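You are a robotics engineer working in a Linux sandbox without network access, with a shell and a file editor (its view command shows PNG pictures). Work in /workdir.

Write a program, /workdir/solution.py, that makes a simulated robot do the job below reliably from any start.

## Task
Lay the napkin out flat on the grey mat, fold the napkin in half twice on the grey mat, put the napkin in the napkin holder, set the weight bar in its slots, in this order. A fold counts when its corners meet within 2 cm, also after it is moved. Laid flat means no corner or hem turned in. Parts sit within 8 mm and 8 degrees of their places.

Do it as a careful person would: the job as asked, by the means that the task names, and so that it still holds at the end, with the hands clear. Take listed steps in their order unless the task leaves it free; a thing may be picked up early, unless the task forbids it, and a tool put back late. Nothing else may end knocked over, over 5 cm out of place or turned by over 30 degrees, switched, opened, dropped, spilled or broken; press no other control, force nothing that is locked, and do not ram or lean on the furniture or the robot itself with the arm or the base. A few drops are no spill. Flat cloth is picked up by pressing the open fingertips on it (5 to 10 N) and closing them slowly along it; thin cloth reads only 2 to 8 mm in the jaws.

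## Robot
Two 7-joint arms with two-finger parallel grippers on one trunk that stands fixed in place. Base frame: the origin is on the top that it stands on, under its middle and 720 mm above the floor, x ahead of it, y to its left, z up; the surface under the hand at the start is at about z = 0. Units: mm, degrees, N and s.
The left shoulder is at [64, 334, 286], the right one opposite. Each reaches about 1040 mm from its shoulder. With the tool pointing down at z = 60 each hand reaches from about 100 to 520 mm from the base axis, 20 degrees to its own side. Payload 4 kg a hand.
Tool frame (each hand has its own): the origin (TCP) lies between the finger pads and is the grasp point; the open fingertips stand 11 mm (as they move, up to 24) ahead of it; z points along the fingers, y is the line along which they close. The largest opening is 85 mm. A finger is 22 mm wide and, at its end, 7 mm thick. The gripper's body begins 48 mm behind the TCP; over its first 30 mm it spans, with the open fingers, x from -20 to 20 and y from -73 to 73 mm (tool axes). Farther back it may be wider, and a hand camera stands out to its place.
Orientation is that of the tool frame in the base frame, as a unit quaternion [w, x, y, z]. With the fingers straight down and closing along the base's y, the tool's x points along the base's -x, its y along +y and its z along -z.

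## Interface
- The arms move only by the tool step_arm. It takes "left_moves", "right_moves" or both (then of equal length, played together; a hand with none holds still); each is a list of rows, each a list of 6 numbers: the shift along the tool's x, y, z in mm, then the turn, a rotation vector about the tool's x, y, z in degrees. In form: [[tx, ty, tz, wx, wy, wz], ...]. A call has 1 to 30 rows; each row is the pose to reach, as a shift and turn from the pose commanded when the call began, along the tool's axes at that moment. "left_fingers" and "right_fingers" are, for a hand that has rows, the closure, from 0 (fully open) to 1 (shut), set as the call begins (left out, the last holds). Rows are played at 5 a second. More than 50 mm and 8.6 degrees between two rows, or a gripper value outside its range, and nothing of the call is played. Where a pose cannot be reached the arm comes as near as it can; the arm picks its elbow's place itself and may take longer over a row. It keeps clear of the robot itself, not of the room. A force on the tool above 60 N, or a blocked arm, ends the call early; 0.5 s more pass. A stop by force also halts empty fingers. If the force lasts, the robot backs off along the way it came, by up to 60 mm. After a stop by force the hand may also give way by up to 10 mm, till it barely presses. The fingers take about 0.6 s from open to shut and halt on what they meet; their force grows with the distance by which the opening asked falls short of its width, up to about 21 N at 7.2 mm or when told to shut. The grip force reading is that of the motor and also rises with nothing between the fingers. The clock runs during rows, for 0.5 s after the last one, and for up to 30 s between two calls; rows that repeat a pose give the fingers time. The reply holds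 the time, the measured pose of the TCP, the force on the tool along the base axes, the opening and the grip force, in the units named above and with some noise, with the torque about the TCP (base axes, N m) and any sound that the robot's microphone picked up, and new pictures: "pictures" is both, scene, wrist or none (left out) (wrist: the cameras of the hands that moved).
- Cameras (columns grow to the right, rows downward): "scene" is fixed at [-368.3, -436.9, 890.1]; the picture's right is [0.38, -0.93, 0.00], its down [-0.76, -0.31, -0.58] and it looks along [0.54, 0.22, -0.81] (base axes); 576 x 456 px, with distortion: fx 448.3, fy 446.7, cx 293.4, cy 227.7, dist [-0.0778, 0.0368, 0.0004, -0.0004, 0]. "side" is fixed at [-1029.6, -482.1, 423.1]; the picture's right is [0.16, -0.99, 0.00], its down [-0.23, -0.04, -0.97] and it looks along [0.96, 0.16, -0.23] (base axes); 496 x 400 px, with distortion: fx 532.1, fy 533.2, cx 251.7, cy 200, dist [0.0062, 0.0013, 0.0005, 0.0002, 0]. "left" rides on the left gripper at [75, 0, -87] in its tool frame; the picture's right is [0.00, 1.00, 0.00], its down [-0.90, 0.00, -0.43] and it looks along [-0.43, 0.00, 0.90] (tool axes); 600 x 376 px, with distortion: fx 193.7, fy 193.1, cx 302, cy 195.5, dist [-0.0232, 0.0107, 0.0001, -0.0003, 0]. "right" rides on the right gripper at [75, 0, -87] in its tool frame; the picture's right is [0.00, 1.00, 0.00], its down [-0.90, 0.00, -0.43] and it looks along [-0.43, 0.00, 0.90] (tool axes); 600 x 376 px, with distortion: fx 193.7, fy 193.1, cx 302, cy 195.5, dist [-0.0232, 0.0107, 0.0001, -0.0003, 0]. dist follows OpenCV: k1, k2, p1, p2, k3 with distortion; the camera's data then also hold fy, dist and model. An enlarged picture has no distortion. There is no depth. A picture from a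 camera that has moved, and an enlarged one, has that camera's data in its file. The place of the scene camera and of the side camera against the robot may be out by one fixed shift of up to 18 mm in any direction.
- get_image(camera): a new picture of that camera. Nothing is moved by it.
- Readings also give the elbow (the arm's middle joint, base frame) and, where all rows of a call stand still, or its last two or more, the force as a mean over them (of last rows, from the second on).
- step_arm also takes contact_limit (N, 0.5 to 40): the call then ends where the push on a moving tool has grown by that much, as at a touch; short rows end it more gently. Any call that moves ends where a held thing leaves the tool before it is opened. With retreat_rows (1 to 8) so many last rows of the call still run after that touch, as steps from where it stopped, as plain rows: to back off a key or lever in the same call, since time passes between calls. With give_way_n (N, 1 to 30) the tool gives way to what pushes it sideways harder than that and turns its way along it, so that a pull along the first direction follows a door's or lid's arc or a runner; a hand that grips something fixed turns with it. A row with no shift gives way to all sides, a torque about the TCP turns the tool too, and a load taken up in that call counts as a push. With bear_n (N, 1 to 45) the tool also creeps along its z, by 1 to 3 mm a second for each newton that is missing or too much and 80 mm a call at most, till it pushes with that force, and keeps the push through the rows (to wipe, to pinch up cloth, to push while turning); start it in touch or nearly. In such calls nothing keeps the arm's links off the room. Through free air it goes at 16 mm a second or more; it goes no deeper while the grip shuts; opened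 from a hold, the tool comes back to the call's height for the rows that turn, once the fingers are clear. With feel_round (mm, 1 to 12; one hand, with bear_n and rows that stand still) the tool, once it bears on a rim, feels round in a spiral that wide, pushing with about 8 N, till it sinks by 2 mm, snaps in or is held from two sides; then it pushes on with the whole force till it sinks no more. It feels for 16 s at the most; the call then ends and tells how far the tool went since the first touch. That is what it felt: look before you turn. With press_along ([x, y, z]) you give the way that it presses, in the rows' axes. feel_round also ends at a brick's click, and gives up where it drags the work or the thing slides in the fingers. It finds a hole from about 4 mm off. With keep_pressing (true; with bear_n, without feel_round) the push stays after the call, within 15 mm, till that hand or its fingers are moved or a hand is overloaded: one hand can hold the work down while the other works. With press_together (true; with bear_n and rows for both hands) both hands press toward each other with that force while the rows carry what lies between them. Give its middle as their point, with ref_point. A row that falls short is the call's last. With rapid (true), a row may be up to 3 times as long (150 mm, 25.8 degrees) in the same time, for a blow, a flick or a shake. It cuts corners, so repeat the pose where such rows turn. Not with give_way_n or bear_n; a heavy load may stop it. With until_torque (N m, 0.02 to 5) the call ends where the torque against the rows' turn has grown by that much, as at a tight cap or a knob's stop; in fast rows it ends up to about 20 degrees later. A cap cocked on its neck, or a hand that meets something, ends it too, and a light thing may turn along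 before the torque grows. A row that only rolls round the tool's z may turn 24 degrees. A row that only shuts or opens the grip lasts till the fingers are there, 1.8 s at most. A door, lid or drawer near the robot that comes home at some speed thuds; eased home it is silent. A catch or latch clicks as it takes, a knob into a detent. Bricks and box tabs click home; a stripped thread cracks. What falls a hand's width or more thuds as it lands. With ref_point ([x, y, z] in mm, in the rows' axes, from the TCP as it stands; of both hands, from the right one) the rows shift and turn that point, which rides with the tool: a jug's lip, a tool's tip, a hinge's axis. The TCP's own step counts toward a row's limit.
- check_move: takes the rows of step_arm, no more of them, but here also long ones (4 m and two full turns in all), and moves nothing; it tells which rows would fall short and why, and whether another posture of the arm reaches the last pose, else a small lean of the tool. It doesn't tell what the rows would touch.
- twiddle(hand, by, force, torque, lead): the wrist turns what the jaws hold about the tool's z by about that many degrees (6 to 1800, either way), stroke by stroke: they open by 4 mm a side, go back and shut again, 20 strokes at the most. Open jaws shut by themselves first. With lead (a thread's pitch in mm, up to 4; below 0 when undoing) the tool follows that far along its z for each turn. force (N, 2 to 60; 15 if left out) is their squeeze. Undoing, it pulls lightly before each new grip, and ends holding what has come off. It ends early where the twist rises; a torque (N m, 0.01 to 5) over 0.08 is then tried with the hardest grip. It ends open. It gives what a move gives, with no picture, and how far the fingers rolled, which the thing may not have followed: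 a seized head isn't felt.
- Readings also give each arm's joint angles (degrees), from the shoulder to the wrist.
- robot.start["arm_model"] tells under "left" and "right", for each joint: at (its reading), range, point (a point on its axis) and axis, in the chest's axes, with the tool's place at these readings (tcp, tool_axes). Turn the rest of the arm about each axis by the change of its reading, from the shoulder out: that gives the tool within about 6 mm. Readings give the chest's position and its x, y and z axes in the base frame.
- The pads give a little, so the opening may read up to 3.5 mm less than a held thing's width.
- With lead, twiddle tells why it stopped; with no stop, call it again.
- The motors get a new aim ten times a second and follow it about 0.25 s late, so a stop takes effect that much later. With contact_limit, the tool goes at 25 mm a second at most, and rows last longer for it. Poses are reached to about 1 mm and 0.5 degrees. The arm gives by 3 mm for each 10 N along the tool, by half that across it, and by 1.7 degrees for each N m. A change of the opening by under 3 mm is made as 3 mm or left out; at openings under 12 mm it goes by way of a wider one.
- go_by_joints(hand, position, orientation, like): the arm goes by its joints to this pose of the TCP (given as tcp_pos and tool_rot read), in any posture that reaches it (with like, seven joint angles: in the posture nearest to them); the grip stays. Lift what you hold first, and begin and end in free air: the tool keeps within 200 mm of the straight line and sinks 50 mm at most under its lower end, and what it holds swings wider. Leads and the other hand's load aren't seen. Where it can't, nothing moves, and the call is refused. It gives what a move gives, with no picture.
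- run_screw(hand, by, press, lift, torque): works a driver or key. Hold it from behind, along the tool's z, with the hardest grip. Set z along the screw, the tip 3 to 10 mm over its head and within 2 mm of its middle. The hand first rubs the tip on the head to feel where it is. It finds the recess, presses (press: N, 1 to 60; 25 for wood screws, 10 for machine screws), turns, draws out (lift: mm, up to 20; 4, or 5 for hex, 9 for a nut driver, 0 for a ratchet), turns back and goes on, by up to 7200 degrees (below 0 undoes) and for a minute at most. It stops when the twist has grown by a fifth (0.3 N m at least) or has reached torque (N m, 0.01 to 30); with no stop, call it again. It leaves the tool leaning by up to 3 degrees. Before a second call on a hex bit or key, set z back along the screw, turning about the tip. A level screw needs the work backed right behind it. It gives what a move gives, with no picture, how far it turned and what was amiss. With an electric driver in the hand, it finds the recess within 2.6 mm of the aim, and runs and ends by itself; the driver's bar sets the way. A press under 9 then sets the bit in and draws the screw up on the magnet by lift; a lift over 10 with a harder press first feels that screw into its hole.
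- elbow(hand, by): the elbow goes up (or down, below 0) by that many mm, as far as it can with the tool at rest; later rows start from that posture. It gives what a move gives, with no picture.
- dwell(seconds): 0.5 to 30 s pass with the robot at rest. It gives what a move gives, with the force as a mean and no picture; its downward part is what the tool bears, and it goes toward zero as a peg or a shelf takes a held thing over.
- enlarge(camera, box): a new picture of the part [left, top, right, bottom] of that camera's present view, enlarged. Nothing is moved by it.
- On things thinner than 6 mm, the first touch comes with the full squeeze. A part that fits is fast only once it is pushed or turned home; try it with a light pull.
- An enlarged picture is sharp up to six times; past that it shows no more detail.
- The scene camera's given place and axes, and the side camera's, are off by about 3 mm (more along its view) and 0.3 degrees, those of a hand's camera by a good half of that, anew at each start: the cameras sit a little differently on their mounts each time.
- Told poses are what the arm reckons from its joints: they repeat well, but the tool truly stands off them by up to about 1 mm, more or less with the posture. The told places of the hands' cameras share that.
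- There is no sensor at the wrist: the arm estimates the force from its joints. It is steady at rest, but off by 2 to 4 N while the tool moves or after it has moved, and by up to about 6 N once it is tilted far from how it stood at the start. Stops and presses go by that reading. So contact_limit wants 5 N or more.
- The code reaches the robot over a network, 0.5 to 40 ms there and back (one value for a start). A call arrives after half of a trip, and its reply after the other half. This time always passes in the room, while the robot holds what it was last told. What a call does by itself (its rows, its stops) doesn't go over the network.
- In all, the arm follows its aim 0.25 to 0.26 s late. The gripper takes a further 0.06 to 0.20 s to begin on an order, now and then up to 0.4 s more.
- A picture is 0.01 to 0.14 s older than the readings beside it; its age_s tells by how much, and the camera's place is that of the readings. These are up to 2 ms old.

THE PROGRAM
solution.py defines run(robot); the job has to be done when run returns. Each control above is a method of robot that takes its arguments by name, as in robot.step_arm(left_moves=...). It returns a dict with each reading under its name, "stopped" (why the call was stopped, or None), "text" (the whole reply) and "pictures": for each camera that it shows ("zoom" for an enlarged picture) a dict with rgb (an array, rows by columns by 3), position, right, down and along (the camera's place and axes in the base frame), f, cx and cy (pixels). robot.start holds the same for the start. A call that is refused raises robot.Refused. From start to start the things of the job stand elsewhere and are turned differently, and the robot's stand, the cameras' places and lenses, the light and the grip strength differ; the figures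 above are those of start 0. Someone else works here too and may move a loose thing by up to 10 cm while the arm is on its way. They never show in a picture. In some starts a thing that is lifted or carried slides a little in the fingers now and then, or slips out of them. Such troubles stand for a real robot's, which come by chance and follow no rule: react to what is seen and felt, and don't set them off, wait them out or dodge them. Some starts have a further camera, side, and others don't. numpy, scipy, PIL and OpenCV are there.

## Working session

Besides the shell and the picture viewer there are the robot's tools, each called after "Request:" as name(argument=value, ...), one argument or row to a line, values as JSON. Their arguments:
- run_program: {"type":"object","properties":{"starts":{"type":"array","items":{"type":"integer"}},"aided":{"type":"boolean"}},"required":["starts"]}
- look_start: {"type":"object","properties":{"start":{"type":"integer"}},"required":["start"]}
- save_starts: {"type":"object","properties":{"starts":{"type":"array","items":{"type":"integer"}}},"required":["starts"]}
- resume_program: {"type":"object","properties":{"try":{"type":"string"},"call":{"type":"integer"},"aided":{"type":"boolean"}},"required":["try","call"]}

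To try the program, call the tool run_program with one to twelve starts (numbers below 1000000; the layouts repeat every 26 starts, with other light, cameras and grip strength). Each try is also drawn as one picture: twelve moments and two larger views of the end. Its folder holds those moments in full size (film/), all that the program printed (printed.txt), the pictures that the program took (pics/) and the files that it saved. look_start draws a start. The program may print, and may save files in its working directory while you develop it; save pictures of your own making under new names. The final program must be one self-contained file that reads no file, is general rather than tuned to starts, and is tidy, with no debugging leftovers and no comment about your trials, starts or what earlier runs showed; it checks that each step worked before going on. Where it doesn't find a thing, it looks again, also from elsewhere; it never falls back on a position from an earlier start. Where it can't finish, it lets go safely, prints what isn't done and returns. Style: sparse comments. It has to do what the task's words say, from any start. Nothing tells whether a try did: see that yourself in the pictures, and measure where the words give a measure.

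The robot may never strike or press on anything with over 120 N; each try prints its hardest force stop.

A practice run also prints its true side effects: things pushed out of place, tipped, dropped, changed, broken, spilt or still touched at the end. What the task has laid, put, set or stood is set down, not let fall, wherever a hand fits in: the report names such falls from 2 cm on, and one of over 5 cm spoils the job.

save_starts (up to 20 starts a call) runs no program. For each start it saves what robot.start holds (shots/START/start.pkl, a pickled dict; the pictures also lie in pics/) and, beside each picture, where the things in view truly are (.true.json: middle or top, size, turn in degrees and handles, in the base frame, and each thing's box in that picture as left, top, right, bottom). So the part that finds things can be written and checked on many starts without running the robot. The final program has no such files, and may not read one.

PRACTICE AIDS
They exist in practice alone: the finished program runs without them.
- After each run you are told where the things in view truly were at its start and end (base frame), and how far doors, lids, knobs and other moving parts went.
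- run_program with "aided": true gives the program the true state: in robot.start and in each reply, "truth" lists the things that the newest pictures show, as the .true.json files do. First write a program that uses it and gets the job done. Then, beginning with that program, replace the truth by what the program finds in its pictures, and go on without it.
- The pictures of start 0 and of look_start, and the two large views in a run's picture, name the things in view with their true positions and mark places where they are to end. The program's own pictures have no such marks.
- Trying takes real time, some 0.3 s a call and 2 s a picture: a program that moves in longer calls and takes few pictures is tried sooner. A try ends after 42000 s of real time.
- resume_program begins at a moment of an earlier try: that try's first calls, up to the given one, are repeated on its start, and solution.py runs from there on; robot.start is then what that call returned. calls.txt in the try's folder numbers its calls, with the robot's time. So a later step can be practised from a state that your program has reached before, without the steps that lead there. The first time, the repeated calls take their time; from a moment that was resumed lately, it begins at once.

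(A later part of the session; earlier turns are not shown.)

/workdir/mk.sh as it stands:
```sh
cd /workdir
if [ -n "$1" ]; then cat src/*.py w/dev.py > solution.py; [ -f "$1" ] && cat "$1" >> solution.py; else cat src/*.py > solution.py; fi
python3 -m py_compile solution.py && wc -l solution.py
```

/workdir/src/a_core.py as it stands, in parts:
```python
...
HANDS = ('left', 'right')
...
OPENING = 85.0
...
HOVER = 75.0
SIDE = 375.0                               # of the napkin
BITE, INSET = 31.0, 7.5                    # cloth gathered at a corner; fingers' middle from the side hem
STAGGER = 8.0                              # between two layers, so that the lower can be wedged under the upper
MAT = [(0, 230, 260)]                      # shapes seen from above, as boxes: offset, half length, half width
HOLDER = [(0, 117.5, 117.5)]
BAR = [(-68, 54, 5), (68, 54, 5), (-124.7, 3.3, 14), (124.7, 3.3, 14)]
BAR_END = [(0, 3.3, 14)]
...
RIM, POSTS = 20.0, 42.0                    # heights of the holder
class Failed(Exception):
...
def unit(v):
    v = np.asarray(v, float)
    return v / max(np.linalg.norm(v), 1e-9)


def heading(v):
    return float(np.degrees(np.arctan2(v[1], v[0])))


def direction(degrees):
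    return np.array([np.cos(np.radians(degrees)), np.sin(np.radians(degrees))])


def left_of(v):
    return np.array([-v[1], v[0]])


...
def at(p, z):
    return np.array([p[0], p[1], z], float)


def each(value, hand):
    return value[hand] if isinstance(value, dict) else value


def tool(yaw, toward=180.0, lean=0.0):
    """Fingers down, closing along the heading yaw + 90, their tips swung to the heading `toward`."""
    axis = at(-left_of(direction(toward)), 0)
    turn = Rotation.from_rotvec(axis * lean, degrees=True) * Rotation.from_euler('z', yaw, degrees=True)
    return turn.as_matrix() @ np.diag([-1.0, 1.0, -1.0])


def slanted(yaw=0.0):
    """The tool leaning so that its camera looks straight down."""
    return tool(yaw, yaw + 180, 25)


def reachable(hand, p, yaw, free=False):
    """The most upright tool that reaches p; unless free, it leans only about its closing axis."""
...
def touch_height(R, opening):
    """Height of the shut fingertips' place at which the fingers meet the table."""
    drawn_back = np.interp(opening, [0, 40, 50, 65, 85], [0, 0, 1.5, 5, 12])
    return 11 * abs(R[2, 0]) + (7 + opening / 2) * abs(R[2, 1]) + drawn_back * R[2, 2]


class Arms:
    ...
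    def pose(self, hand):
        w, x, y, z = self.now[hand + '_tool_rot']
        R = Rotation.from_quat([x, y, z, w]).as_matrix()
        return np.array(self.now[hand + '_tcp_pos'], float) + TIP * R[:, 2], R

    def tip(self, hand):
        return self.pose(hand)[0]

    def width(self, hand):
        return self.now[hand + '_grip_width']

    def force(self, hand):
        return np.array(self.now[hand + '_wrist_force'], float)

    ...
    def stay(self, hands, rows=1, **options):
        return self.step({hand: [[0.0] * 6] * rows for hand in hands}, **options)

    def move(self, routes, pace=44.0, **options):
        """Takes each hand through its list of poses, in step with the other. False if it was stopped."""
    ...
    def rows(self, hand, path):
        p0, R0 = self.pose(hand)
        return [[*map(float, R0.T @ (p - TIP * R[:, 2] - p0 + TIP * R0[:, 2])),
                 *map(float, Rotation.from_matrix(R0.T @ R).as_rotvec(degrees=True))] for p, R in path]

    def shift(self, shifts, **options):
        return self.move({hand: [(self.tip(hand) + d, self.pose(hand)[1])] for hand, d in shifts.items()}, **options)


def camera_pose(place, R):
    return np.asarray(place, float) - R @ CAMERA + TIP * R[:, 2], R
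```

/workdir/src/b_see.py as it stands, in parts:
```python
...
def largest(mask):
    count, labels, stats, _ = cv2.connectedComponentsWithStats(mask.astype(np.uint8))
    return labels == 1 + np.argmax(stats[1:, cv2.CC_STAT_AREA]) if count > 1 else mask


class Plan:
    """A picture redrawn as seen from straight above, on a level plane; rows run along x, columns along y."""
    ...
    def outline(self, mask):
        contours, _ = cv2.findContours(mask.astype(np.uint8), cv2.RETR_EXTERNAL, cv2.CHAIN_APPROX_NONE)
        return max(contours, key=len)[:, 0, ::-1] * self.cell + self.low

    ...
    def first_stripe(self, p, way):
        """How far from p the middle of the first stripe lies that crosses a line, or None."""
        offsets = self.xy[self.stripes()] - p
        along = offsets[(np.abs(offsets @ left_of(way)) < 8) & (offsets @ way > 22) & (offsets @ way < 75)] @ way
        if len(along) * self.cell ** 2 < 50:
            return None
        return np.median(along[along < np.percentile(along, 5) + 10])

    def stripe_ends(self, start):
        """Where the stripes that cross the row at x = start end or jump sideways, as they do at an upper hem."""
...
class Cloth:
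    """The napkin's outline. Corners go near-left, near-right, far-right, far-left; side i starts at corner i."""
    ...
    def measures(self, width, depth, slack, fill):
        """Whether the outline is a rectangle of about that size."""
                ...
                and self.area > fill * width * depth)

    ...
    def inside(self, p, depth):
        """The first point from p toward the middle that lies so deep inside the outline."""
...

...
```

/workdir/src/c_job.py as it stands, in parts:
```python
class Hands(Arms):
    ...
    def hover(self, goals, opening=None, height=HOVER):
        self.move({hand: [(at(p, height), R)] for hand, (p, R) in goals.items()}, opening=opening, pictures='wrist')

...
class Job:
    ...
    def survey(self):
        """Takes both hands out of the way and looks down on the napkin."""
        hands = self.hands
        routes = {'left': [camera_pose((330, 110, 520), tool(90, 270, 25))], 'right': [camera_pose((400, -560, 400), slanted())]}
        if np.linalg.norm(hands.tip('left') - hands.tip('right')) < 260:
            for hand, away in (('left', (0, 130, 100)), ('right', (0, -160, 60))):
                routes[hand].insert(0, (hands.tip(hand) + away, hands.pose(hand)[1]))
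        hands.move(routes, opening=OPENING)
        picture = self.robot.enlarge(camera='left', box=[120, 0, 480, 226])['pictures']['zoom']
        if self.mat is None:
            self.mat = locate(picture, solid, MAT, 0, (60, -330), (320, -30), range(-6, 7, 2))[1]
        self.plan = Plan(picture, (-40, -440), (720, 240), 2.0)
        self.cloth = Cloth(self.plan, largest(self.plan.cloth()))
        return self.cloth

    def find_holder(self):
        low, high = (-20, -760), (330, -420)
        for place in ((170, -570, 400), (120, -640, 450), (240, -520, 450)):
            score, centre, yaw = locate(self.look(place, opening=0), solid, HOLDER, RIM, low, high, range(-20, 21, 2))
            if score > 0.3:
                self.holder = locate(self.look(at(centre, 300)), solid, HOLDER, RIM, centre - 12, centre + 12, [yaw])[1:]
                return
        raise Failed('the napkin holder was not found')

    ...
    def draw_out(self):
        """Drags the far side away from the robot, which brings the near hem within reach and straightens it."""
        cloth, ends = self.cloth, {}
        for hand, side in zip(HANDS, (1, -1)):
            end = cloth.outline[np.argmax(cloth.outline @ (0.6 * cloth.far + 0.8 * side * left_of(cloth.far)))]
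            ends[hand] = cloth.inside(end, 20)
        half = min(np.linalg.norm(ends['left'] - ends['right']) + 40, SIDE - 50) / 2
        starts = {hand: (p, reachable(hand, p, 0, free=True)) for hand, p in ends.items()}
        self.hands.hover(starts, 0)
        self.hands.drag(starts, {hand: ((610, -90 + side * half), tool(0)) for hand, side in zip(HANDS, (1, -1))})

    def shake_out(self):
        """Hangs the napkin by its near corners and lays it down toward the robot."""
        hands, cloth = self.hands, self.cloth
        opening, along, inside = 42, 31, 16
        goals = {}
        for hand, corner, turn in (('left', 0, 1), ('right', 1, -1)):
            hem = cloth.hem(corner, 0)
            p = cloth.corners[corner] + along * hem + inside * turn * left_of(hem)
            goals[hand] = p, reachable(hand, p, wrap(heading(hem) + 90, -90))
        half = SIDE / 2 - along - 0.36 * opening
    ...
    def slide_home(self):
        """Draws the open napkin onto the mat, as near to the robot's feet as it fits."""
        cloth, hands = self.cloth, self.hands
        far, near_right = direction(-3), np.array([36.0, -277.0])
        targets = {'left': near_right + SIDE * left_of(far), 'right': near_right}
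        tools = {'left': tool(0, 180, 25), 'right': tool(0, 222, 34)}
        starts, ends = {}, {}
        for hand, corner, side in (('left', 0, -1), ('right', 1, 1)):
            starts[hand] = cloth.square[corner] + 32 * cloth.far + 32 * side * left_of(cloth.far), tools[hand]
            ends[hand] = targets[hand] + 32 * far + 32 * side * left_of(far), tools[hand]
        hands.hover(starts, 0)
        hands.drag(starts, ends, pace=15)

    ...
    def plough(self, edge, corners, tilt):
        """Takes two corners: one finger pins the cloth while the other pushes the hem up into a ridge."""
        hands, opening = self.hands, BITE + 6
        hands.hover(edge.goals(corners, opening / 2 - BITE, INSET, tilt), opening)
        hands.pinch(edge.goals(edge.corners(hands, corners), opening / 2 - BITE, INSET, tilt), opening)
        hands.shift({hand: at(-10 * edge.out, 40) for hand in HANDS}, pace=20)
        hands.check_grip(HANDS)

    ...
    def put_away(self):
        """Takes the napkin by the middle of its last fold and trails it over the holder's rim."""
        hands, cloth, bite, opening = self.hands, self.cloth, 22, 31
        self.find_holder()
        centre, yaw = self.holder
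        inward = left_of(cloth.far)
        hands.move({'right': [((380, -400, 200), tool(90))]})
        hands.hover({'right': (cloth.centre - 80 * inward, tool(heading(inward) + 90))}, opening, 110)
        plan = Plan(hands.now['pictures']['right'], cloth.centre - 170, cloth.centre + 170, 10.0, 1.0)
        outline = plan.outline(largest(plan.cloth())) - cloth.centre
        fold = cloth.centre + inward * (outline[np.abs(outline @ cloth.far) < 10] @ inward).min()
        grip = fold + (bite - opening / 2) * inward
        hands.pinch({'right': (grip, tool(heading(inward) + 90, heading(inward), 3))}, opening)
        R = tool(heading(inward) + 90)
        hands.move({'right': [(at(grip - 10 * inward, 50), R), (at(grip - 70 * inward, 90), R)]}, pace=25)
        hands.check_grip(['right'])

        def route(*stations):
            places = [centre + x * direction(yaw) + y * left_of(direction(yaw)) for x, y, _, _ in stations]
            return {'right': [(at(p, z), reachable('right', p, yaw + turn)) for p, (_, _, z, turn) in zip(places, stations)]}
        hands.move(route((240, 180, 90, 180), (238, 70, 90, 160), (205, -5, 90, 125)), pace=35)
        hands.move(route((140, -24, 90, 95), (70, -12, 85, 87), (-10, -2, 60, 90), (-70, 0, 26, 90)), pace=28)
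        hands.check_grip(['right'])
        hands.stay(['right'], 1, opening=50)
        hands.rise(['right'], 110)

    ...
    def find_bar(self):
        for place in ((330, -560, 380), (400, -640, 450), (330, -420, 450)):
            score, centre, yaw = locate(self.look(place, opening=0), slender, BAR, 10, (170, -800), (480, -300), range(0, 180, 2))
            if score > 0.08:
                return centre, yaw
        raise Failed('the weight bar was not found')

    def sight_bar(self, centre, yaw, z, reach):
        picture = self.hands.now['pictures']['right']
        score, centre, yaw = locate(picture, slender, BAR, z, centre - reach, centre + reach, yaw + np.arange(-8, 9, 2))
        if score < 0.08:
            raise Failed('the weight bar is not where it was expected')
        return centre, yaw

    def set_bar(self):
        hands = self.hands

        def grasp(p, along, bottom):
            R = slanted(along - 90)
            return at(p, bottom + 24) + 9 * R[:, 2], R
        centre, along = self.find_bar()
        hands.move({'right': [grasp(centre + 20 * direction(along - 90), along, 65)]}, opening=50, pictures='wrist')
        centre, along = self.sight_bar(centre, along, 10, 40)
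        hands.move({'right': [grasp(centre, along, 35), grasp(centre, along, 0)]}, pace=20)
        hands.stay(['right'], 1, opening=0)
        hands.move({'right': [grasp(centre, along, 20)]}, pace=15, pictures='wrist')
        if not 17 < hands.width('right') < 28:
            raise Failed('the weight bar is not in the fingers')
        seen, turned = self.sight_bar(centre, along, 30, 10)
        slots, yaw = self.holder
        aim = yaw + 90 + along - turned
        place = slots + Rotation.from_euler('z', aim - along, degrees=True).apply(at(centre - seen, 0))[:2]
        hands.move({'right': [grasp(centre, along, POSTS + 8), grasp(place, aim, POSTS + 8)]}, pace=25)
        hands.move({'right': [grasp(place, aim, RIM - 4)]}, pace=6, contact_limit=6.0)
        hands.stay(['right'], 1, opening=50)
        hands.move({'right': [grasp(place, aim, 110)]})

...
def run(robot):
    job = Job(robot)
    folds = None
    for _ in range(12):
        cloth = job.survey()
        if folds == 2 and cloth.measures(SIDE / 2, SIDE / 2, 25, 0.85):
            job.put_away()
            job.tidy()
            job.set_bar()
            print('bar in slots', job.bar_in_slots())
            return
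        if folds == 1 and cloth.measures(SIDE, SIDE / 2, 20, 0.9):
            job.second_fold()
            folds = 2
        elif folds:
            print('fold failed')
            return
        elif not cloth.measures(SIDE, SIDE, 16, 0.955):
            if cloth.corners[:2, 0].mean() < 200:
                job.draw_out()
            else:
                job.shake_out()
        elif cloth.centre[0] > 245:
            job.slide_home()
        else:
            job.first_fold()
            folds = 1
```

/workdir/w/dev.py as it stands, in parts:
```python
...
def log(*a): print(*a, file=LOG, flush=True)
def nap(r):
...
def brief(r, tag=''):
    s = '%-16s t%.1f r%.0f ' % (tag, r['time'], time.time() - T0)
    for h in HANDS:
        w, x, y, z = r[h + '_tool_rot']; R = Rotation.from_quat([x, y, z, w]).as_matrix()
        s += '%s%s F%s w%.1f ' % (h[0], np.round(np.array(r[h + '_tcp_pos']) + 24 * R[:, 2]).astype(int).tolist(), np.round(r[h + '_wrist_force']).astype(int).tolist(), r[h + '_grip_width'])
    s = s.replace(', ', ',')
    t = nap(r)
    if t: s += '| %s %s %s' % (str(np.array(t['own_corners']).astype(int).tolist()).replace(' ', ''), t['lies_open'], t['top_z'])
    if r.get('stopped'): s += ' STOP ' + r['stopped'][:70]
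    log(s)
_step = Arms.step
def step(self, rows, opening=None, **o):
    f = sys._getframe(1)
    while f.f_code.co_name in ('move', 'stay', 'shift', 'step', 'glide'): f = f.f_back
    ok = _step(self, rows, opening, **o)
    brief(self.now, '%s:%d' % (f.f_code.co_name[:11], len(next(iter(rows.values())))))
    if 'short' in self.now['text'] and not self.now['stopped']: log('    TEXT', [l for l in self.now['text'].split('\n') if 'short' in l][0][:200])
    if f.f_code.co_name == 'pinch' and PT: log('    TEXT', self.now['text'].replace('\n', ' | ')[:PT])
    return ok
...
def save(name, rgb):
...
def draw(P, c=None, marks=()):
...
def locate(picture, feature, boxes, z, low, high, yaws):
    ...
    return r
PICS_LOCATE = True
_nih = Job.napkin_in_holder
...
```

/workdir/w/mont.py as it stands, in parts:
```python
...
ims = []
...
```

View /workdir/w/m0.png

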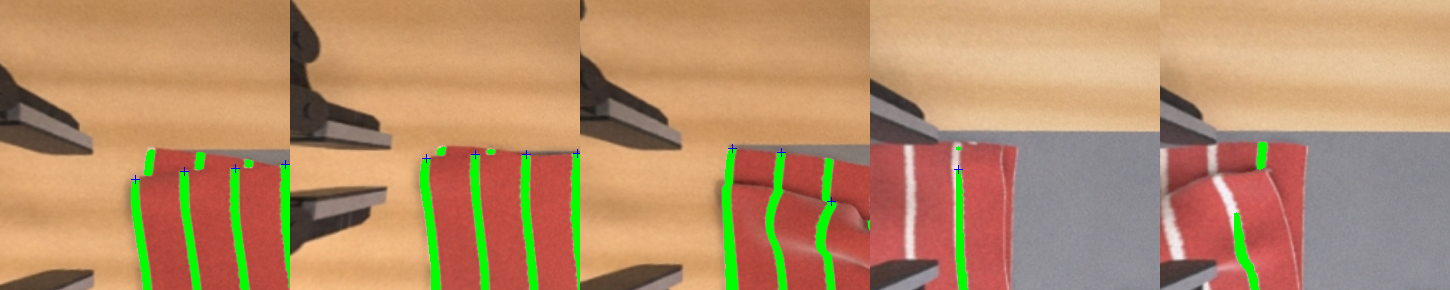

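```bash
cd /workdir && cat > src/c_hands.py <<'E'
class Hands(Arms):
    """What the fingers can do with cloth. Goals map a hand to (place on the table, rotation matrix)."""

    def hover(self, goals, opening=None, height=HOVER, **options):
        self.move({hand: [(at(p, height), R)] for hand, (p, R) in goals.items()}, opening=opening, pictures='wrist', **options)

    def rise(self, hands, height=HOVER, **options):
        self.move({hand: [(at(self.tip(hand), height), self.pose(hand)[1])] for hand in hands}, **options)

    def press(self, goals, opening, force=8.0, level=0.0):
        """Sets the fingertips down; gives the height at which each hand found the cloth."""
        lowest = {hand: touch_height(R, each(opening, hand)) for hand, (_, R) in goals.items()}
        self.move({hand: [(at(p, level + z + lowest[hand]), R) for z in (25, 1.5)] for hand, (p, R) in goals.items()}, pace=25)
        for _ in range(5):
            self.stay(goals, 2, bear_n=force)
            if all(-self.force(hand) @ self.pose(hand)[1][:, 2] > force - 2.5 for hand in goals):
                break
        return {hand: self.tip(hand)[2] - lowest[hand] for hand in goals}

    def glide(self, goals, opening, floors, **options):
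        self.move({hand: [(at(p, floors[hand] + touch_height(R, each(opening, hand))), R)] for hand, (p, R) in goals.items()},
                  opening=opening, **options)

    def drag(self, starts, ends, pace=20):
        """Presses shut fingers on the cloth and slides it."""
        self.hover(starts, 0)
        self.glide(ends, 0, self.press(starts, 0), pace=pace)
        self.shift({hand: -70 * self.pose(hand)[1][:, 2] for hand in ends})

    def pinch(self, goals, opening):
        """Gathers a ridge of cloth in each hand; one that wedges the fingers settles when they let go and shut again."""
        self.press(goals, opening)
        self.stay(goals, 1, bear_n=8.0, opening=0)
        for opening in (24, 32, 40):
            wedged = [hand for hand in goals if self.width(hand) > 5.5]
            if wedged:
                self.stay(wedged, 1, opening=opening)
                self.stay(wedged, 1, opening=0)
        self.check_grip(goals)

    def holds(self, hand):
        return self.width(hand) > 1.1

    def check_grip(self, hands):
        if not all(self.holds(hand) for hand in hands):
            raise Failed('the napkin is not in the fingers')

    def carry(self, routes, **options):
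        if not self.move(routes, **options):
            self.stay(routes)
            self.check_grip(routes)
            self.move({hand: route[-1:] for hand, route in routes.items()}, **options)
        self.check_grip(routes)

    def one_finger(self, posts, way, yaws, openings, gap, level=0.0):
        """One finger of each hand stands at its post, pressing, while the other moves just above the table."""
        def goals(opening):
            lean = {hand: min(np.degrees(np.arcsin(gap / (each(opening, hand) + 7))), 10) for hand in posts}
            return {hand: (p + each(opening, hand) / 2 * way, tool(yaws[hand], heading(way), lean[hand]))
                    for hand, p in posts.items()}
        self.move({hand: [(at(p, 45), R)] for hand, (p, R) in goals(openings[0]).items()}, opening=openings[0])
        floors = self.press(goals(openings[0]), openings[0], 7.0, level)
        for opening in openings[1:]:
            self.glide(goals(opening), opening, floors)

    def plan(self, hand, middle, level=1.5, reach=110):
        """The surroundings of a point in the hand's newest picture."""
        return Plan(self.now['pictures'][hand], middle - reach, middle + reach, level, 0.75, fingers=True)

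    def corner(self, hand, guess, outward):
        plan = self.plan(hand, guess)
        found = plan.corner(plan.cloth(), guess, unit(outward))
        if found is None:
            raise Failed('a corner of the napkin is not where it was expected')
        return found


class Edge:
    """The side of the napkin that the hands work on: its outward direction, and each hand's end and yaw."""

    def __init__(self, out, left, yaws):
        self.out, self.sides, self.yaws = out, {'left': left, 'right': -left}, yaws

    def place(self, hand, corner, ahead, inset=INSET):
        return corner + ahead * self.out - inset * self.sides[hand]

    def goals(self, corners, ahead, inset=INSET, lean=0.0):
        return {hand: (self.place(hand, p, each(ahead, hand), each(inset, hand)), tool(self.yaws[hand], heading(-self.out), lean))
                for hand, p in corners.items()}

    def route(self, corners, *stations):
        """Poses beside the corners; a station is (how far ahead, height, lean of the tips against that way)."""
        return {hand: [(at(self.place(hand, p, each(ahead, hand)), z), tool(self.yaws[hand], heading(-self.out), lean))
                       for ahead, z, lean in stations] for hand, p in corners.items()}

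    def corners(self, hands, guesses):
        return {hand: hands.corner(hand, p, self.out + self.sides[hand])[0] for hand, p in guesses.items()}


E
rm src/c_job.py; cat > src/d_job.py <<'E'
class Job:
    def __init__(self, robot):
        self.robot = robot
        self.hands = Hands(robot)
        self.cloth = self.plan = self.mat = self.holder = self.stripe = None
        self.folds = 0
        self.stowed = self.done = False

    # Looking

    def look(self, place, R=slanted(), **options):
        self.hands.move({'right': [camera_pose(place, R)]}, pictures='wrist', **options)
        return self.hands.now['pictures']['right']

    def survey(self):
        """Takes both hands out of the way and looks down on the napkin."""
        hands = self.hands
        routes = {'left': [camera_pose((330, 110, 520), tool(90, 270, 25))], 'right': [((400, -520, 250), tool(90))]}
        if np.linalg.norm(hands.tip('left') - hands.tip('right')) < 260:
            for hand, away in (('left', (0, 10, 0)), ('right', (30, -200, 60))):
                routes[hand].insert(0, (hands.tip(hand) + away, hands.pose(hand)[1]))
        hands.move(routes, opening=OPENING)
        picture = self.robot.enlarge(camera='left', box=[120, 0, 480, 226])['pictures']['zoom']
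        if self.mat is None:
            self.mat = locate(picture, solid, MAT, 0, (60, -330), (320, -30), range(-6, 7, 2))[1]
        self.plan = Plan(picture, (-40, -440), (720, 240), 2.0)
        self.cloth = Cloth(self.plan, largest(self.plan.cloth()))
        return self.cloth

    def find_holder(self):
        low, high = (-20, -760), (330, -420)
        for place in ((170, -570, 400), (120, -640, 450), (240, -520, 450)):
            score, centre, yaw = locate(self.look(place, opening=0), solid, HOLDER, RIM, low, high, range(-20, 21, 2))
            if score > 0.3:
                self.holder = locate(self.look(at(centre, 300)), solid, HOLDER, RIM, centre - 12, centre + 12, [yaw])[1:]
                return
        raise Failed('the napkin holder was not found')

    # Laying flat

    def draw_out(self):
        """Drags the far side away from the robot, which brings the near hem within reach and straightens it."""
        cloth, ends = self.cloth, {}
        for hand, side in zip(HANDS, (1, -1)):
            end = cloth.outline[np.argmax(cloth.outline @ (0.6 * cloth.far + 0.8 * side * left_of(cloth.far)))]
            ends[hand] = cloth.inside(end, 20)
        half = min(np.linalg.norm(ends['left'] - ends['right']) + 40, SIDE - 50) / 2
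        self.hands.drag({hand: (p, reachable(hand, p, 0, free=True)) for hand, p in ends.items()},
                        {hand: ((620, -30 + side * half), tool(0)) for hand, side in zip(HANDS, (1, -1))})

    def plough(self, edge, guesses, bites=BITE, tilt=2.0, height=HOVER):
        """Takes two corners: one finger pins the cloth while the other pushes the hem up into a ridge."""
        hands, goals = self.hands, {}
        openings = {hand: each(bites, hand) + 6 for hand in HANDS}
        aheads = {hand: 3 - each(bites, hand) / 2 for hand in HANDS}
        hands.hover(edge.goals(guesses, aheads), openings, height)
        for hand, guess in guesses.items():
            corner, *hems = hands.corner(hand, guess, edge.out + edge.sides[hand])
            across, along = sorted(hems, key=lambda hem: abs(hem @ edge.out))
            turn = np.clip(heading((-across @ edge.sides[hand], across @ edge.out)), -15, 15)
            turn *= np.sign(left_of(edge.out) @ edge.sides[hand])
            out = direction(heading(edge.out) + turn)
            goals[hand] = (corner + aheads[hand] * out + INSET * direction(heading(-edge.sides[hand]) + turn),
                           tool(edge.yaws[hand] + turn, heading(-out), tilt))
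        hands.pinch(goals, openings)
        hands.carry({hand: [(hands.tip(hand) + at(-10 * edge.out, 40), tool(edge.yaws[hand]))] for hand in HANDS}, pace=20)

    def shake_out(self):
        """Hangs the napkin by its near corners and lays it down toward the robot."""
        hands, cloth = self.hands, self.cloth
        far = unit(left_of(cloth.square[1] - cloth.square[0]))
        self.plough(Edge(-far, left_of(far), dict.fromkeys(HANDS, heading(far) + 90)), dict(zip(HANDS, cloth.square[:2])))
        edge = Edge(direction(0), direction(90), dict.fromkeys(HANDS, 90))
        start = (hands.tip('left') + hands.tip('right'))[:2] / 2
        hem = {hand: np.array([150, -90]) + side * (SIDE / 2 + 1) for hand, side in edge.sides.items()}
        hands.carry(edge.route(hem, (start[0] - 70, 170, 0), (375, 400, 0)), pace=35)
        hands.carry(edge.route(hem, (365, 325, 0), (215, 135, 15), (90, 50, 27), (32, 39, 27)), pace=30)
        hands.stay(HANDS, 1, opening=50)
        hands.shift({hand: (30, 0, 60) for hand in HANDS})

    def slide_home(self):
        """Draws the open napkin onto the mat, as near to the robot's feet as it fits."""
        cloth = self.cloth
        far, near_right = direction(-3), np.array([36.0, -277.0])
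        targets = {'left': near_right + SIDE * left_of(far), 'right': near_right}
        tools = {'left': tool(0, 180, 25), 'right': tool(0, 222, 34)}
        starts, ends = {}, {}
        for hand, corner, side in (('left', 0, -1), ('right', 1, 1)):
            starts[hand] = cloth.square[corner] + 32 * cloth.far + 32 * side * left_of(cloth.far), tools[hand]
            ends[hand] = targets[hand] + 32 * far + 32 * side * left_of(far), tools[hand]
        self.hands.drag(starts, ends, pace=15)

    # Folding

    def tuck(self, edge, posts, shorts, level=0.0):
        """Slides the top layer up to a finger that stands just outside the hem below it."""
        hands = self.hands
        openings = [{hand: 4 + share * (shorts[hand] - 1) for hand in posts} for share in (1, 0.5, 0)]
        hands.one_finger(posts, -edge.out, edge.yaws, openings, 2.5, level)
        hands.rise(posts, 7 + level)
        hands.rise(posts, 45, opening=16)

    def even_hems(self, edge, corners):
        """Brings the upper hem of the first fold up to the lower one at both ends."""
        hands = self.hands
        for _ in range(3):
            hands.hover(edge.goals(corners, -25, {'left': 5, 'right': 40}), OPENING, 110)
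            posts, shorts = {}, {}
            for hand, corner in corners.items():
                plan, side = hands.plan(hand, corner, 2.5), edge.sides[hand]
                mask = plan.cloth()
                hem = plan.edge(mask, corner - 10 * side, edge.out)
                ends = plan.stripe_ends(hem[0] - 65)
                short = hem[0] - ends[np.argmax(ends @ side), 0] if len(ends) else 0
                if short > 5:
                    outer = plan.edge(mask, hem - (short + 10) * edge.out, side)
                    posts[hand] = np.array([hem[0] + 1.5, outer[1]]) - (11 if hand == 'left' else 9 + STAGGER) * side
                    shorts[hand] = short
            if not posts:
                return
            self.tuck(edge, posts, shorts)

    def first_fold(self):
        """Hangs the napkin by its far corners, lays the near half down turned over and the far half on top of it."""
        hands, cloth = self.hands, self.cloth
        if self.folds == 0:
            self.stripe = self.plan.first_stripe(cloth.square[1:3].mean(0), left_of(cloth.far))
        self.plough(Edge(cloth.far, left_of(cloth.far), dict.fromkeys(HANDS, heading(cloth.far) + 90)),
                    {'left': cloth.square[3], 'right': cloth.square[2]})
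        edge = Edge(direction(0), direction(90), dict.fromkeys(HANDS, 90))
        hem = np.array([self.mat[0] + MAT[0][1] - 4, -107])
        corners = {hand: hem + side * (SIDE / 2 - 1) for hand, side in edge.sides.items()}
        hands.carry(edge.route(corners, (-8, 170, 0), (-8, 300, 0), (27, 372, 0)), pace=35)
        hands.carry(edge.route(corners, (2, 337, 0), (-58, 312, 0), (-148, 232, 12), (-238, 140, 24)), pace=28)
        hands.carry(edge.route(corners, (-178, 150, 12), (-118, 110, 0)), pace=28, pictures='wrist')
        for station, options in (((-84, 62, 0), {'pictures': 'wrist'}), ((-44, 39, 0), {})):
            corners = edge.corners(hands, corners)
            middle = (corners['left'][1] + corners['right'][1]) / 2 + STAGGER
            aims = {hand: np.array([p[0], middle]) + (SIDE / 2 - 1) * edge.sides[hand] for hand, p in corners.items()}
            hands.carry(edge.route(aims, station), pace=22, **options)
        hands.stay(HANDS, 1, opening=50)
        self.folds = 1
        hands.rise(HANDS)
        self.even_hems(edge, corners)

    def second_fold(self):
        """Turns the right half of the strip over onto the left half."""
        hands = self.hands
        near_left, near_right, far_right, far_left = self.cloth.square
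        onward = unit(far_left + near_left - far_right - near_right)
        yaws = {'left': heading(onward) - 90, 'right': heading(onward) + 90}
        hands.move({'left': [((300, 0, 130), tool(45))], 'right': [((430, -330, 130), tool(130))]})
        self.plough(Edge(-onward, left_of(onward), yaws), {'left': near_right, 'right': far_right},
                    {'left': BITE + 1, 'right': BITE + STAGGER + 3}, 2.5, 62)
        edge = Edge(onward, left_of(onward), yaws)
        start = {hand: hands.tip(hand)[:2] + INSET * edge.sides[hand] for hand in HANDS}
        hands.carry(edge.route(start, (45, 95, 0)), pace=28, pictures='wrist')
        plan = hands.plan('right', start['right'])
        behind = np.linalg.norm(plan.xy - edge.place('right', start['right'], 0, 15), axis=2) < 15
        if plan.cloth()[behind].mean() > 0.3:
            hands.carry(edge.route(start, (18, 39, 0)), pace=22)
            raise Failed('the lower layer stayed behind')
        hands.carry(edge.route(start, (125, 130, 0), (215, 115, 0)), pace=28, pictures='wrist')
        aims = {}
        for hand, guess in (('left', near_left - 17 * onward), ('right', far_left - 17 * onward)):
            plan = hands.plan(hand, guess)
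            mask = plan.cloth()
            end = plan.edge(mask, edge.place(hand, guess, 0, 22), onward)
            aims[hand] = plan.edge(mask, end - 20 * onward, edge.sides[hand]) + 20 * onward
        aims['right'] -= 2 * edge.sides['right']
        aims['left'] += edge.sides['left'] * ((start['left'] - start['right'] - aims['left'] + aims['right']) @ edge.sides['left'])
        hands.carry(edge.route(aims, (-94, 60, 0), (-54, 30, 0)), pace=22)
        hands.stay(HANDS, 1, opening=60)
        self.folds = 2
        hands.rise(HANDS, 50)
        posts = {hand: edge.place(hand, p, -52, 10) for hand, p in aims.items()}
        hands.one_finger(posts, onward, yaws, (20, 36, 48, 62), 1.5, 3)
        hands.rise(HANDS)

    # Putting away

    def put_away(self):
        """Takes the napkin by the middle of its last fold and trails it over the holder's rim."""
        hands, cloth, bite, opening = self.hands, self.cloth, 22, 31
        self.find_holder()
        centre, yaw = self.holder
        inward = left_of(cloth.far)
        R = tool(heading(inward) + 90)
        hands.move({'right': [((380, -400, 200), tool(90))]})
        hands.hover({'right': (cloth.centre - 80 * inward, R)}, opening, 110)
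        plan = Plan(hands.now['pictures']['right'], cloth.centre - 170, cloth.centre + 170, 10.0, 1.0)
        grip = plan.edge(largest(plan.cloth()), cloth.centre, -inward, 10) + (bite - opening / 2) * inward
        hands.pinch({'right': (grip, tool(heading(inward) + 90, heading(inward), 3))}, opening)
        hands.carry({'right': [(at(grip - 10 * inward, 50), R), (at(grip - 70 * inward, 90), R)]}, pace=25)

        def route(*stations):
            places = [centre + x * direction(yaw) + y * left_of(direction(yaw)) for x, y, _, _ in stations]
            return {'right': [(at(p, z), reachable('right', p, yaw + turn)) for p, (_, _, z, turn) in zip(places, stations)]}
        hands.carry(route((260, 180, 90, 180), (280, 70, 90, 165), (270, -20, 90, 130)), pace=35)
        hands.carry(route((200, -34, 90, 95), (110, -18, 90, 87), (30, -5, 80, 88), (-30, 0, 52, 90), (-79, 0, 27, 90)), pace=28)
        hands.stay(['right'], 1, opening=44)
        self.stowed = True
        hands.rise(['right'], 110)

    def napkin_in_holder(self):
        centre, _ = self.holder
        picture = self.look(at(centre + [55, 0], 330), opening=0)
        self.plan = Plan(picture, centre - 170, centre + 170, 12.0, 1.0)
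        return Cloth(self.plan, largest(self.plan.cloth()))

    def tidy(self):
        """Evens the napkin's corners again where carrying has drawn the top layer back."""
        for _ in range(3):
            cloth = self.napkin_in_holder()
            edge = Edge(cloth.far, left_of(cloth.far), {'right': heading(cloth.far) + 90})
            hem = self.plan.edge(self.plan.cloth(), edge.place('right', cloth.square[2], 0, 18), edge.out)
            stripe = self.plan.first_stripe(hem - 5 * edge.sides['right'], -edge.out)
            if stripe is None or self.stripe is None or stripe - self.stripe < 9:
                return
            self.tuck(edge, {'right': hem + 1.5 * edge.out}, {'right': stripe - self.stripe}, 4.0)

    def find_bar(self):
        for place in ((330, -560, 380), (400, -640, 450), (330, -420, 450)):
            score, centre, yaw = locate(self.look(place, opening=0), slender, BAR, 10, (170, -800), (480, -300), range(0, 180, 2))
            if score > 0.08:
                return centre, yaw
        raise Failed('the weight bar was not found')

    def sight_bar(self, centre, yaw, z, reach):
        picture = self.hands.now['pictures']['right']
        score, centre, yaw = locate(picture, slender, BAR, z, centre - reach, centre + reach, yaw + np.arange(-8, 9, 2))
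        if score < 0.08:
            raise Failed('the weight bar is not where it was expected')
        return centre, yaw

    def set_bar(self):
        hands = self.hands

        def grasp(p, along, bottom):
            R = slanted(along - 90)
            return at(p, bottom + 24) + 9 * R[:, 2], R
        centre, along = self.find_bar()
        hands.move({'right': [grasp(centre + 20 * direction(along - 90), along, 65)]}, opening=50, pictures='wrist')
        centre, along = self.sight_bar(centre, along, 10, 40)
        hands.move({'right': [grasp(centre, along, 35), grasp(centre, along, 0)]}, pace=20)
        hands.stay(['right'], 1, opening=0)
        hands.move({'right': [grasp(centre, along, 20)]}, pace=15, pictures='wrist')
        if not 17 < hands.width('right') < 28:
            raise Failed('the weight bar is not in the fingers')
        seen, turned = self.sight_bar(centre, along, 30, 10)
        slots, yaw = self.holder
        aim = yaw + 90 + along - turned
        place = slots + Rotation.from_euler('z', aim - along, degrees=True).apply(at(centre - seen, 0))[:2]
        hands.move({'right': [grasp(centre, along, POSTS + 8), grasp(place, aim, POSTS + 8)]}, pace=25)
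        hands.move({'right': [grasp(place, aim, RIM - 4)]}, pace=6, contact_limit=6.0)
        hands.stay(['right'], 1, opening=50)
        hands.move({'right': [grasp(place, aim, 110)]})

    def bar_in_slots(self):
        centre, yaw = self.holder
        for side in (1, -1):
            end = centre + side * 124.7 * direction(yaw + 90)
            score, seen, _ = locate(self.look(at(end, 300), opening=0), solid, BAR_END, RIM + 8, end - 8, end + 8, [yaw + 90])
            if score < 0.15 or abs((seen - end) @ direction(yaw)) > 4:
                return False
        return True

    # The order of things

    def next_step(self):
        if self.stowed:
            self.tidy()
            self.set_bar()
            self.done = self.bar_in_slots() or True
            return
        cloth = self.survey()
        if self.folds == 2 and cloth.measures(SIDE / 2, SIDE / 2, 25, 0.85):
            self.put_away()
        elif self.folds == 1 and cloth.measures(SIDE, SIDE / 2, 22, 0.9):
            self.second_fold()
        elif self.folds:
            raise Failed('fold failed')
        elif not cloth.measures(SIDE, SIDE, 22, 0.94):
            if cloth.corners[:2, 0].min() < 230:
                self.draw_out()
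            else:
                self.shake_out()
        elif cloth.centre[0] > 245:
            self.slide_home()
        else:
            self.first_fold()


def run(robot):
    job = Job(robot)
    for _ in range(14):
        try:
            job.next_step()
        except Failed as trouble:
            print(trouble)
            return
        if job.done:
            return
E
python3 - <<'E'
p='/workdir/w/dev.py'; s=open(p).read()
s=s.replace("('move', 'stay', 'shift', 'step', 'glide')","('move', 'stay', 'shift', 'step', 'glide', 'carry')")
s=s.replace("""    ok = _step(self, rows, opening, **o)
    brief(self.now, '%s:%d' % (f.f_code.co_name[:11], len(next(iter(rows.values())))))
""","""    try: ok = _step(self, rows, opening, **o)
    finally: brief(self.now, '%s:%d' % (f.f_code.co_name[:11], len(next(iter(rows.values())))))
""")
s=s.replace("r['stopped'][:70]","r['stopped'][14:110]")
s=s.replace("PICS_LOCATE = True","PICS_LOCATE = False")
s+='''_tuck = Job.tuck
def tuck_(self, edge, posts, shorts, level=0.0):
    log('   TUCK', {k: (np.round(posts[k]).tolist(), round(float(shorts[k]), 1)) for k in posts}); return _tuck(self, edge, posts, shorts, level)
Job.tuck = tuck_
_ends = Plan.stripe_ends
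def ends_(self, start):
    e = _ends(self, start); log('   ENDS', e.round().astype(int).tolist()); save('ends', draw(self, None, e)); return e
Plan.stripe_ends = ends_
_fs = Plan.first_stripe
def fs_(self, p, way):
    r = _fs(self, p, way); log('   STRIPE from', np.round(p), r and round(r, 1)); return r
Plan.first_stripe = fs_
_edge = Plan.edge
def edge_(self, mask, p, way, half=6.0):
    r = _edge(self, mask, p, way, half); log('   EDGE', np.round(p), round(heading(way)), r.round(1)); return r
Plan.edge = edge_
def C(h): return np.array(nap(h.now)['own_corners'])[:, :2].astype(float)
'''
open(p,'w').write(s)
E
cat > lg.sh <<'E'
# usage: lg.sh dir [from to] : compact log of a run
cd /workdir; grep -v "${G:-^press}" runs/$1/log.txt | sed -E 's/ F\[[^]]*\]//g; s/ r[0-9]+ / /; s/  +/ /g' | cut -c1-${C:-175} | sed -n "${2:-1},${3:-999}p"; cat runs/$1/printed.txt | tail -8
E
sh mk.sh dev
```

```text
912 solution.py
```

Request:
run_program(
  starts=[7],
  aided=true,
)

```text
start 7: the program ran to its end; ended at 66 s after 34 calls; force stops 0; side effects: nh napkin is still touched; picture: runs/104_start7/film.png
truly, at the start (base frame, mm): napkin middle [267.0, -108.0, 11.0], its own corners [[80.0, -24.0, 1.0], [197.0, -272.0, 1.0], [341.0, -230.0, 4.0], [317.0, 104.0, 4.0]], 58% lying open; grey mat top [182.0, -180.0, 0.0], turned -90.0 degrees; napkin holder top [100.0, -580.0, 4.0], turned -90.0 degrees; weight bar middle [271.0, -450.0, 17.0], turned -79.0 degrees
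truly, at the end (base frame, mm): napkin middle [260.0, -106.0, 40.0], its own corners [[423.0, 90.0, 3.0], [427.0, -282.0, 12.0], [169.0, -294.0, 138.0], [177.0, 61.0, 159.0]], 71% lying open; grey mat top [182.0, -180.0, 0.0], turned -90.0 degrees; napkin holder top [100.0, -580.0, 4.0], turned -90.0 degrees; weight bar middle [271.0, -450.0, 17.0], turned -79.0 degrees; napkin holder middle [100.0, -580.0, 21.0], turned -90.0 degrees; plate rack leaflet middle [404.0, 120.0, -172.0], turned -90.0 degrees
the napkin is not in the fingers
```

```bash
cd /workdir && d=$(ls runs | tail -1); sh lg.sh $d; W=300 H=300 python3 w/mont.py w/m0.png 7 runs/$d/s[0-9]*.png
```

```text
survey:12 t3.0 l[330,132,387] w85.1 r[400,-520,250] w85.1 | [[80,-24,1],[197,-272,1],[341,-230,4],[317,104,4]] 0.58 45.0
 LOCATE MAT z0 score 0.38 [ 180.7 -179.3] -0.25
 SEEN area 0.554 corners [[83, -23], [198, -264], [395, -238], [316, 103]] len [268.0, 198.0, 350.0, 264.0] square [[78, -18], [198, -264], [395, -242], [313, 102]]
hover:12 t8.1 l[303,67,75] w0.0 r[370,-216,74] w0.0 | [[80,-24,1],[197,-272,1],[341,-230,4],[317,104,4]] 0.58 45.0
drag:17 t14.1 l[620,130,1] w0.0 r[620,-191,2] w0.0 | [[288,92,1],[360,-267,1],[592,-208,4],[634,162,13]] 0.85 22.0
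drag:2 t15.1 l[620,131,68] w0.0 r[620,-193,68] w0.0 | [[288,93,1],[360,-267,1],[593,-205,2],[649,159,11]] 0.87 21.0
survey:12 t18.8 l[330,132,386] w84.8 r[399,-518,249] w84.8 | [[288,93,1],[360,-267,1],[593,-205,2],[649,159,11]] 0.87 21.0
 SEEN area 0.841 corners [[290, 92], [359, -258], [644, -210], [646, 158]] len [358.0, 289.0, 369.0, 362.0] square [[286, 93], [358, -261], [644, -212], [647, 162]]
hover:8 t21.0 l[299,89,76] w37.2 r[368,-251,74] w37.2 | [[288,93,1],[360,-267,1],[593,-205,2],[649,159,11]] 0.87 21.0
 CORNER [286. 93.] ([286.1, 92.3], -76, 11)
 CORNER [ 358. -261.] ([359.6, -266.7], 13, 103)
pinch:1 t24.2 l[303,87,1] w1.7 r[373,-256,1] w1.7 | [[301,93,1],[374,-260,1],[592,-205,1],[636,161,10]] 0.87 22.0
plough:3 t26.1 l[311,90,37] w1.7 r[379,-255,38] w1.7 | [[309,96,37],[380,-260,37],[590,-206,1],[637,161,10]] 0.87 51.0
shake_out:14 t29.6 l[525,92,400] w1.7 r[525,-272,400] w1.7 | [[525,99,399],[524,-276,399],[536,-285,54],[546,88,55]] 0.09 413.0
shake_out:20 t34.2 l[183,90,38] w1.7 r[182,-270,39] w1.7 | [[183,97,38],[182,-274,39],[519,-285,1],[508,91,9]] 0.94 52.0
shake_out:1 t35.8 l[184,91,38] w50.1 r[182,-270,39] w50.4 | [[146,97,1],[146,-280,1],[519,-285,1],[508,91,9]] 0.99 14.0
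shake_out:2 t36.7 l[214,90,97] w50.1 r[213,-270,100] w50.4 | [[146,97,1],[146,-280,1],[519,-285,1],[508,91,9]] 0.99 14.0
survey:8 t39.5 l[330,132,388] w85.1 r[399,-519,249] w85.1 | [[146,97,1],[146,-280,1],[519,-285,1],[508,91,9]] 0.99 14.0
 SEEN area 0.947 corners [[149, 96], [150, -276], [510, -276], [503, 91]] len [372.0, 360.0, 368.0, 354.0] square [[147, 98], [148, -281], [511, -278], [505, 93]]
hover:13 t43.1 l[181,65,74] w0.0 r[180,-249,76] w0.0 | [[146,97,1],[146,-280,1],[519,-285,1],[508,91,9]] 0.99 14.0
drag:8 t47.3 l[86,65,5] w0.0 r[69,-248,6] w0.0 | [[57,98,1],[36,-277,1],[410,-302,1],[428,73,9]] 1.0 9.0
drag:2 t48.2 l[114,65,65] w0.0 r[97,-222,62] w0.0 | [[55,98,1],[37,-277,1],[409,-302,1],[428,73,9]] 1.0 9.0
survey:13 t51.7 l[332,132,387] w84.8 r[400,-520,251] w84.8 | [[55,98,1],[37,-277,1],[409,-302,1],[428,73,9]] 1.0 9.0
 SEEN area 0.961 corners [[60, 97], [41, -272], [402, -296], [425, 72]] len [370.0, 362.0, 368.0, 365.0] square [[57, 99], [39, -279], [404, -296], [424, 74]]
 STRIPE from [ 221. -287.] 31.2
hover:8 t54.6 l[409,66,74] w37.2 r[393,-289,75] w37.5 | [[55,98,1],[37,-277,1],[409,-302,1],[428,73,9]] 1.0 9.0
 CORNER [424. 74.] ([427.9, 77.6], -174, -90)
 CORNER [ 404. -296.] ([407.8, -301.9], 86, -178)
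pinch:1 t57.8 l[416,68,1] w1.7 r[395,-293,1] w1.7 | [[82,108,1],[53,-269,1],[394,-299,1],[417,59,22]] 0.97 22.0
plough:3 t59.2 l[406,70,37] w1.7 r[385,-293,38] w1.7 | [[82,108,1],[53,-269,1],[385,-299,37],[405,60,57]] 0.94 57.0
first_fold:11 t62.7 l[434,72,372] w1.7 r[433,-286,372] w1.7 | [[396,88,27],[410,-289,28],[433,-291,371],[434,62,392]] 0.15 392.0
first_fold:15 t66.2 l[169,71,140] w1.1 r[169,-288,139] w1.7 | [[423,90,3],[427,-282,12],[169,-294,138],[177,61,159]] 0.71 159.0
the napkin is not in the fingers
```

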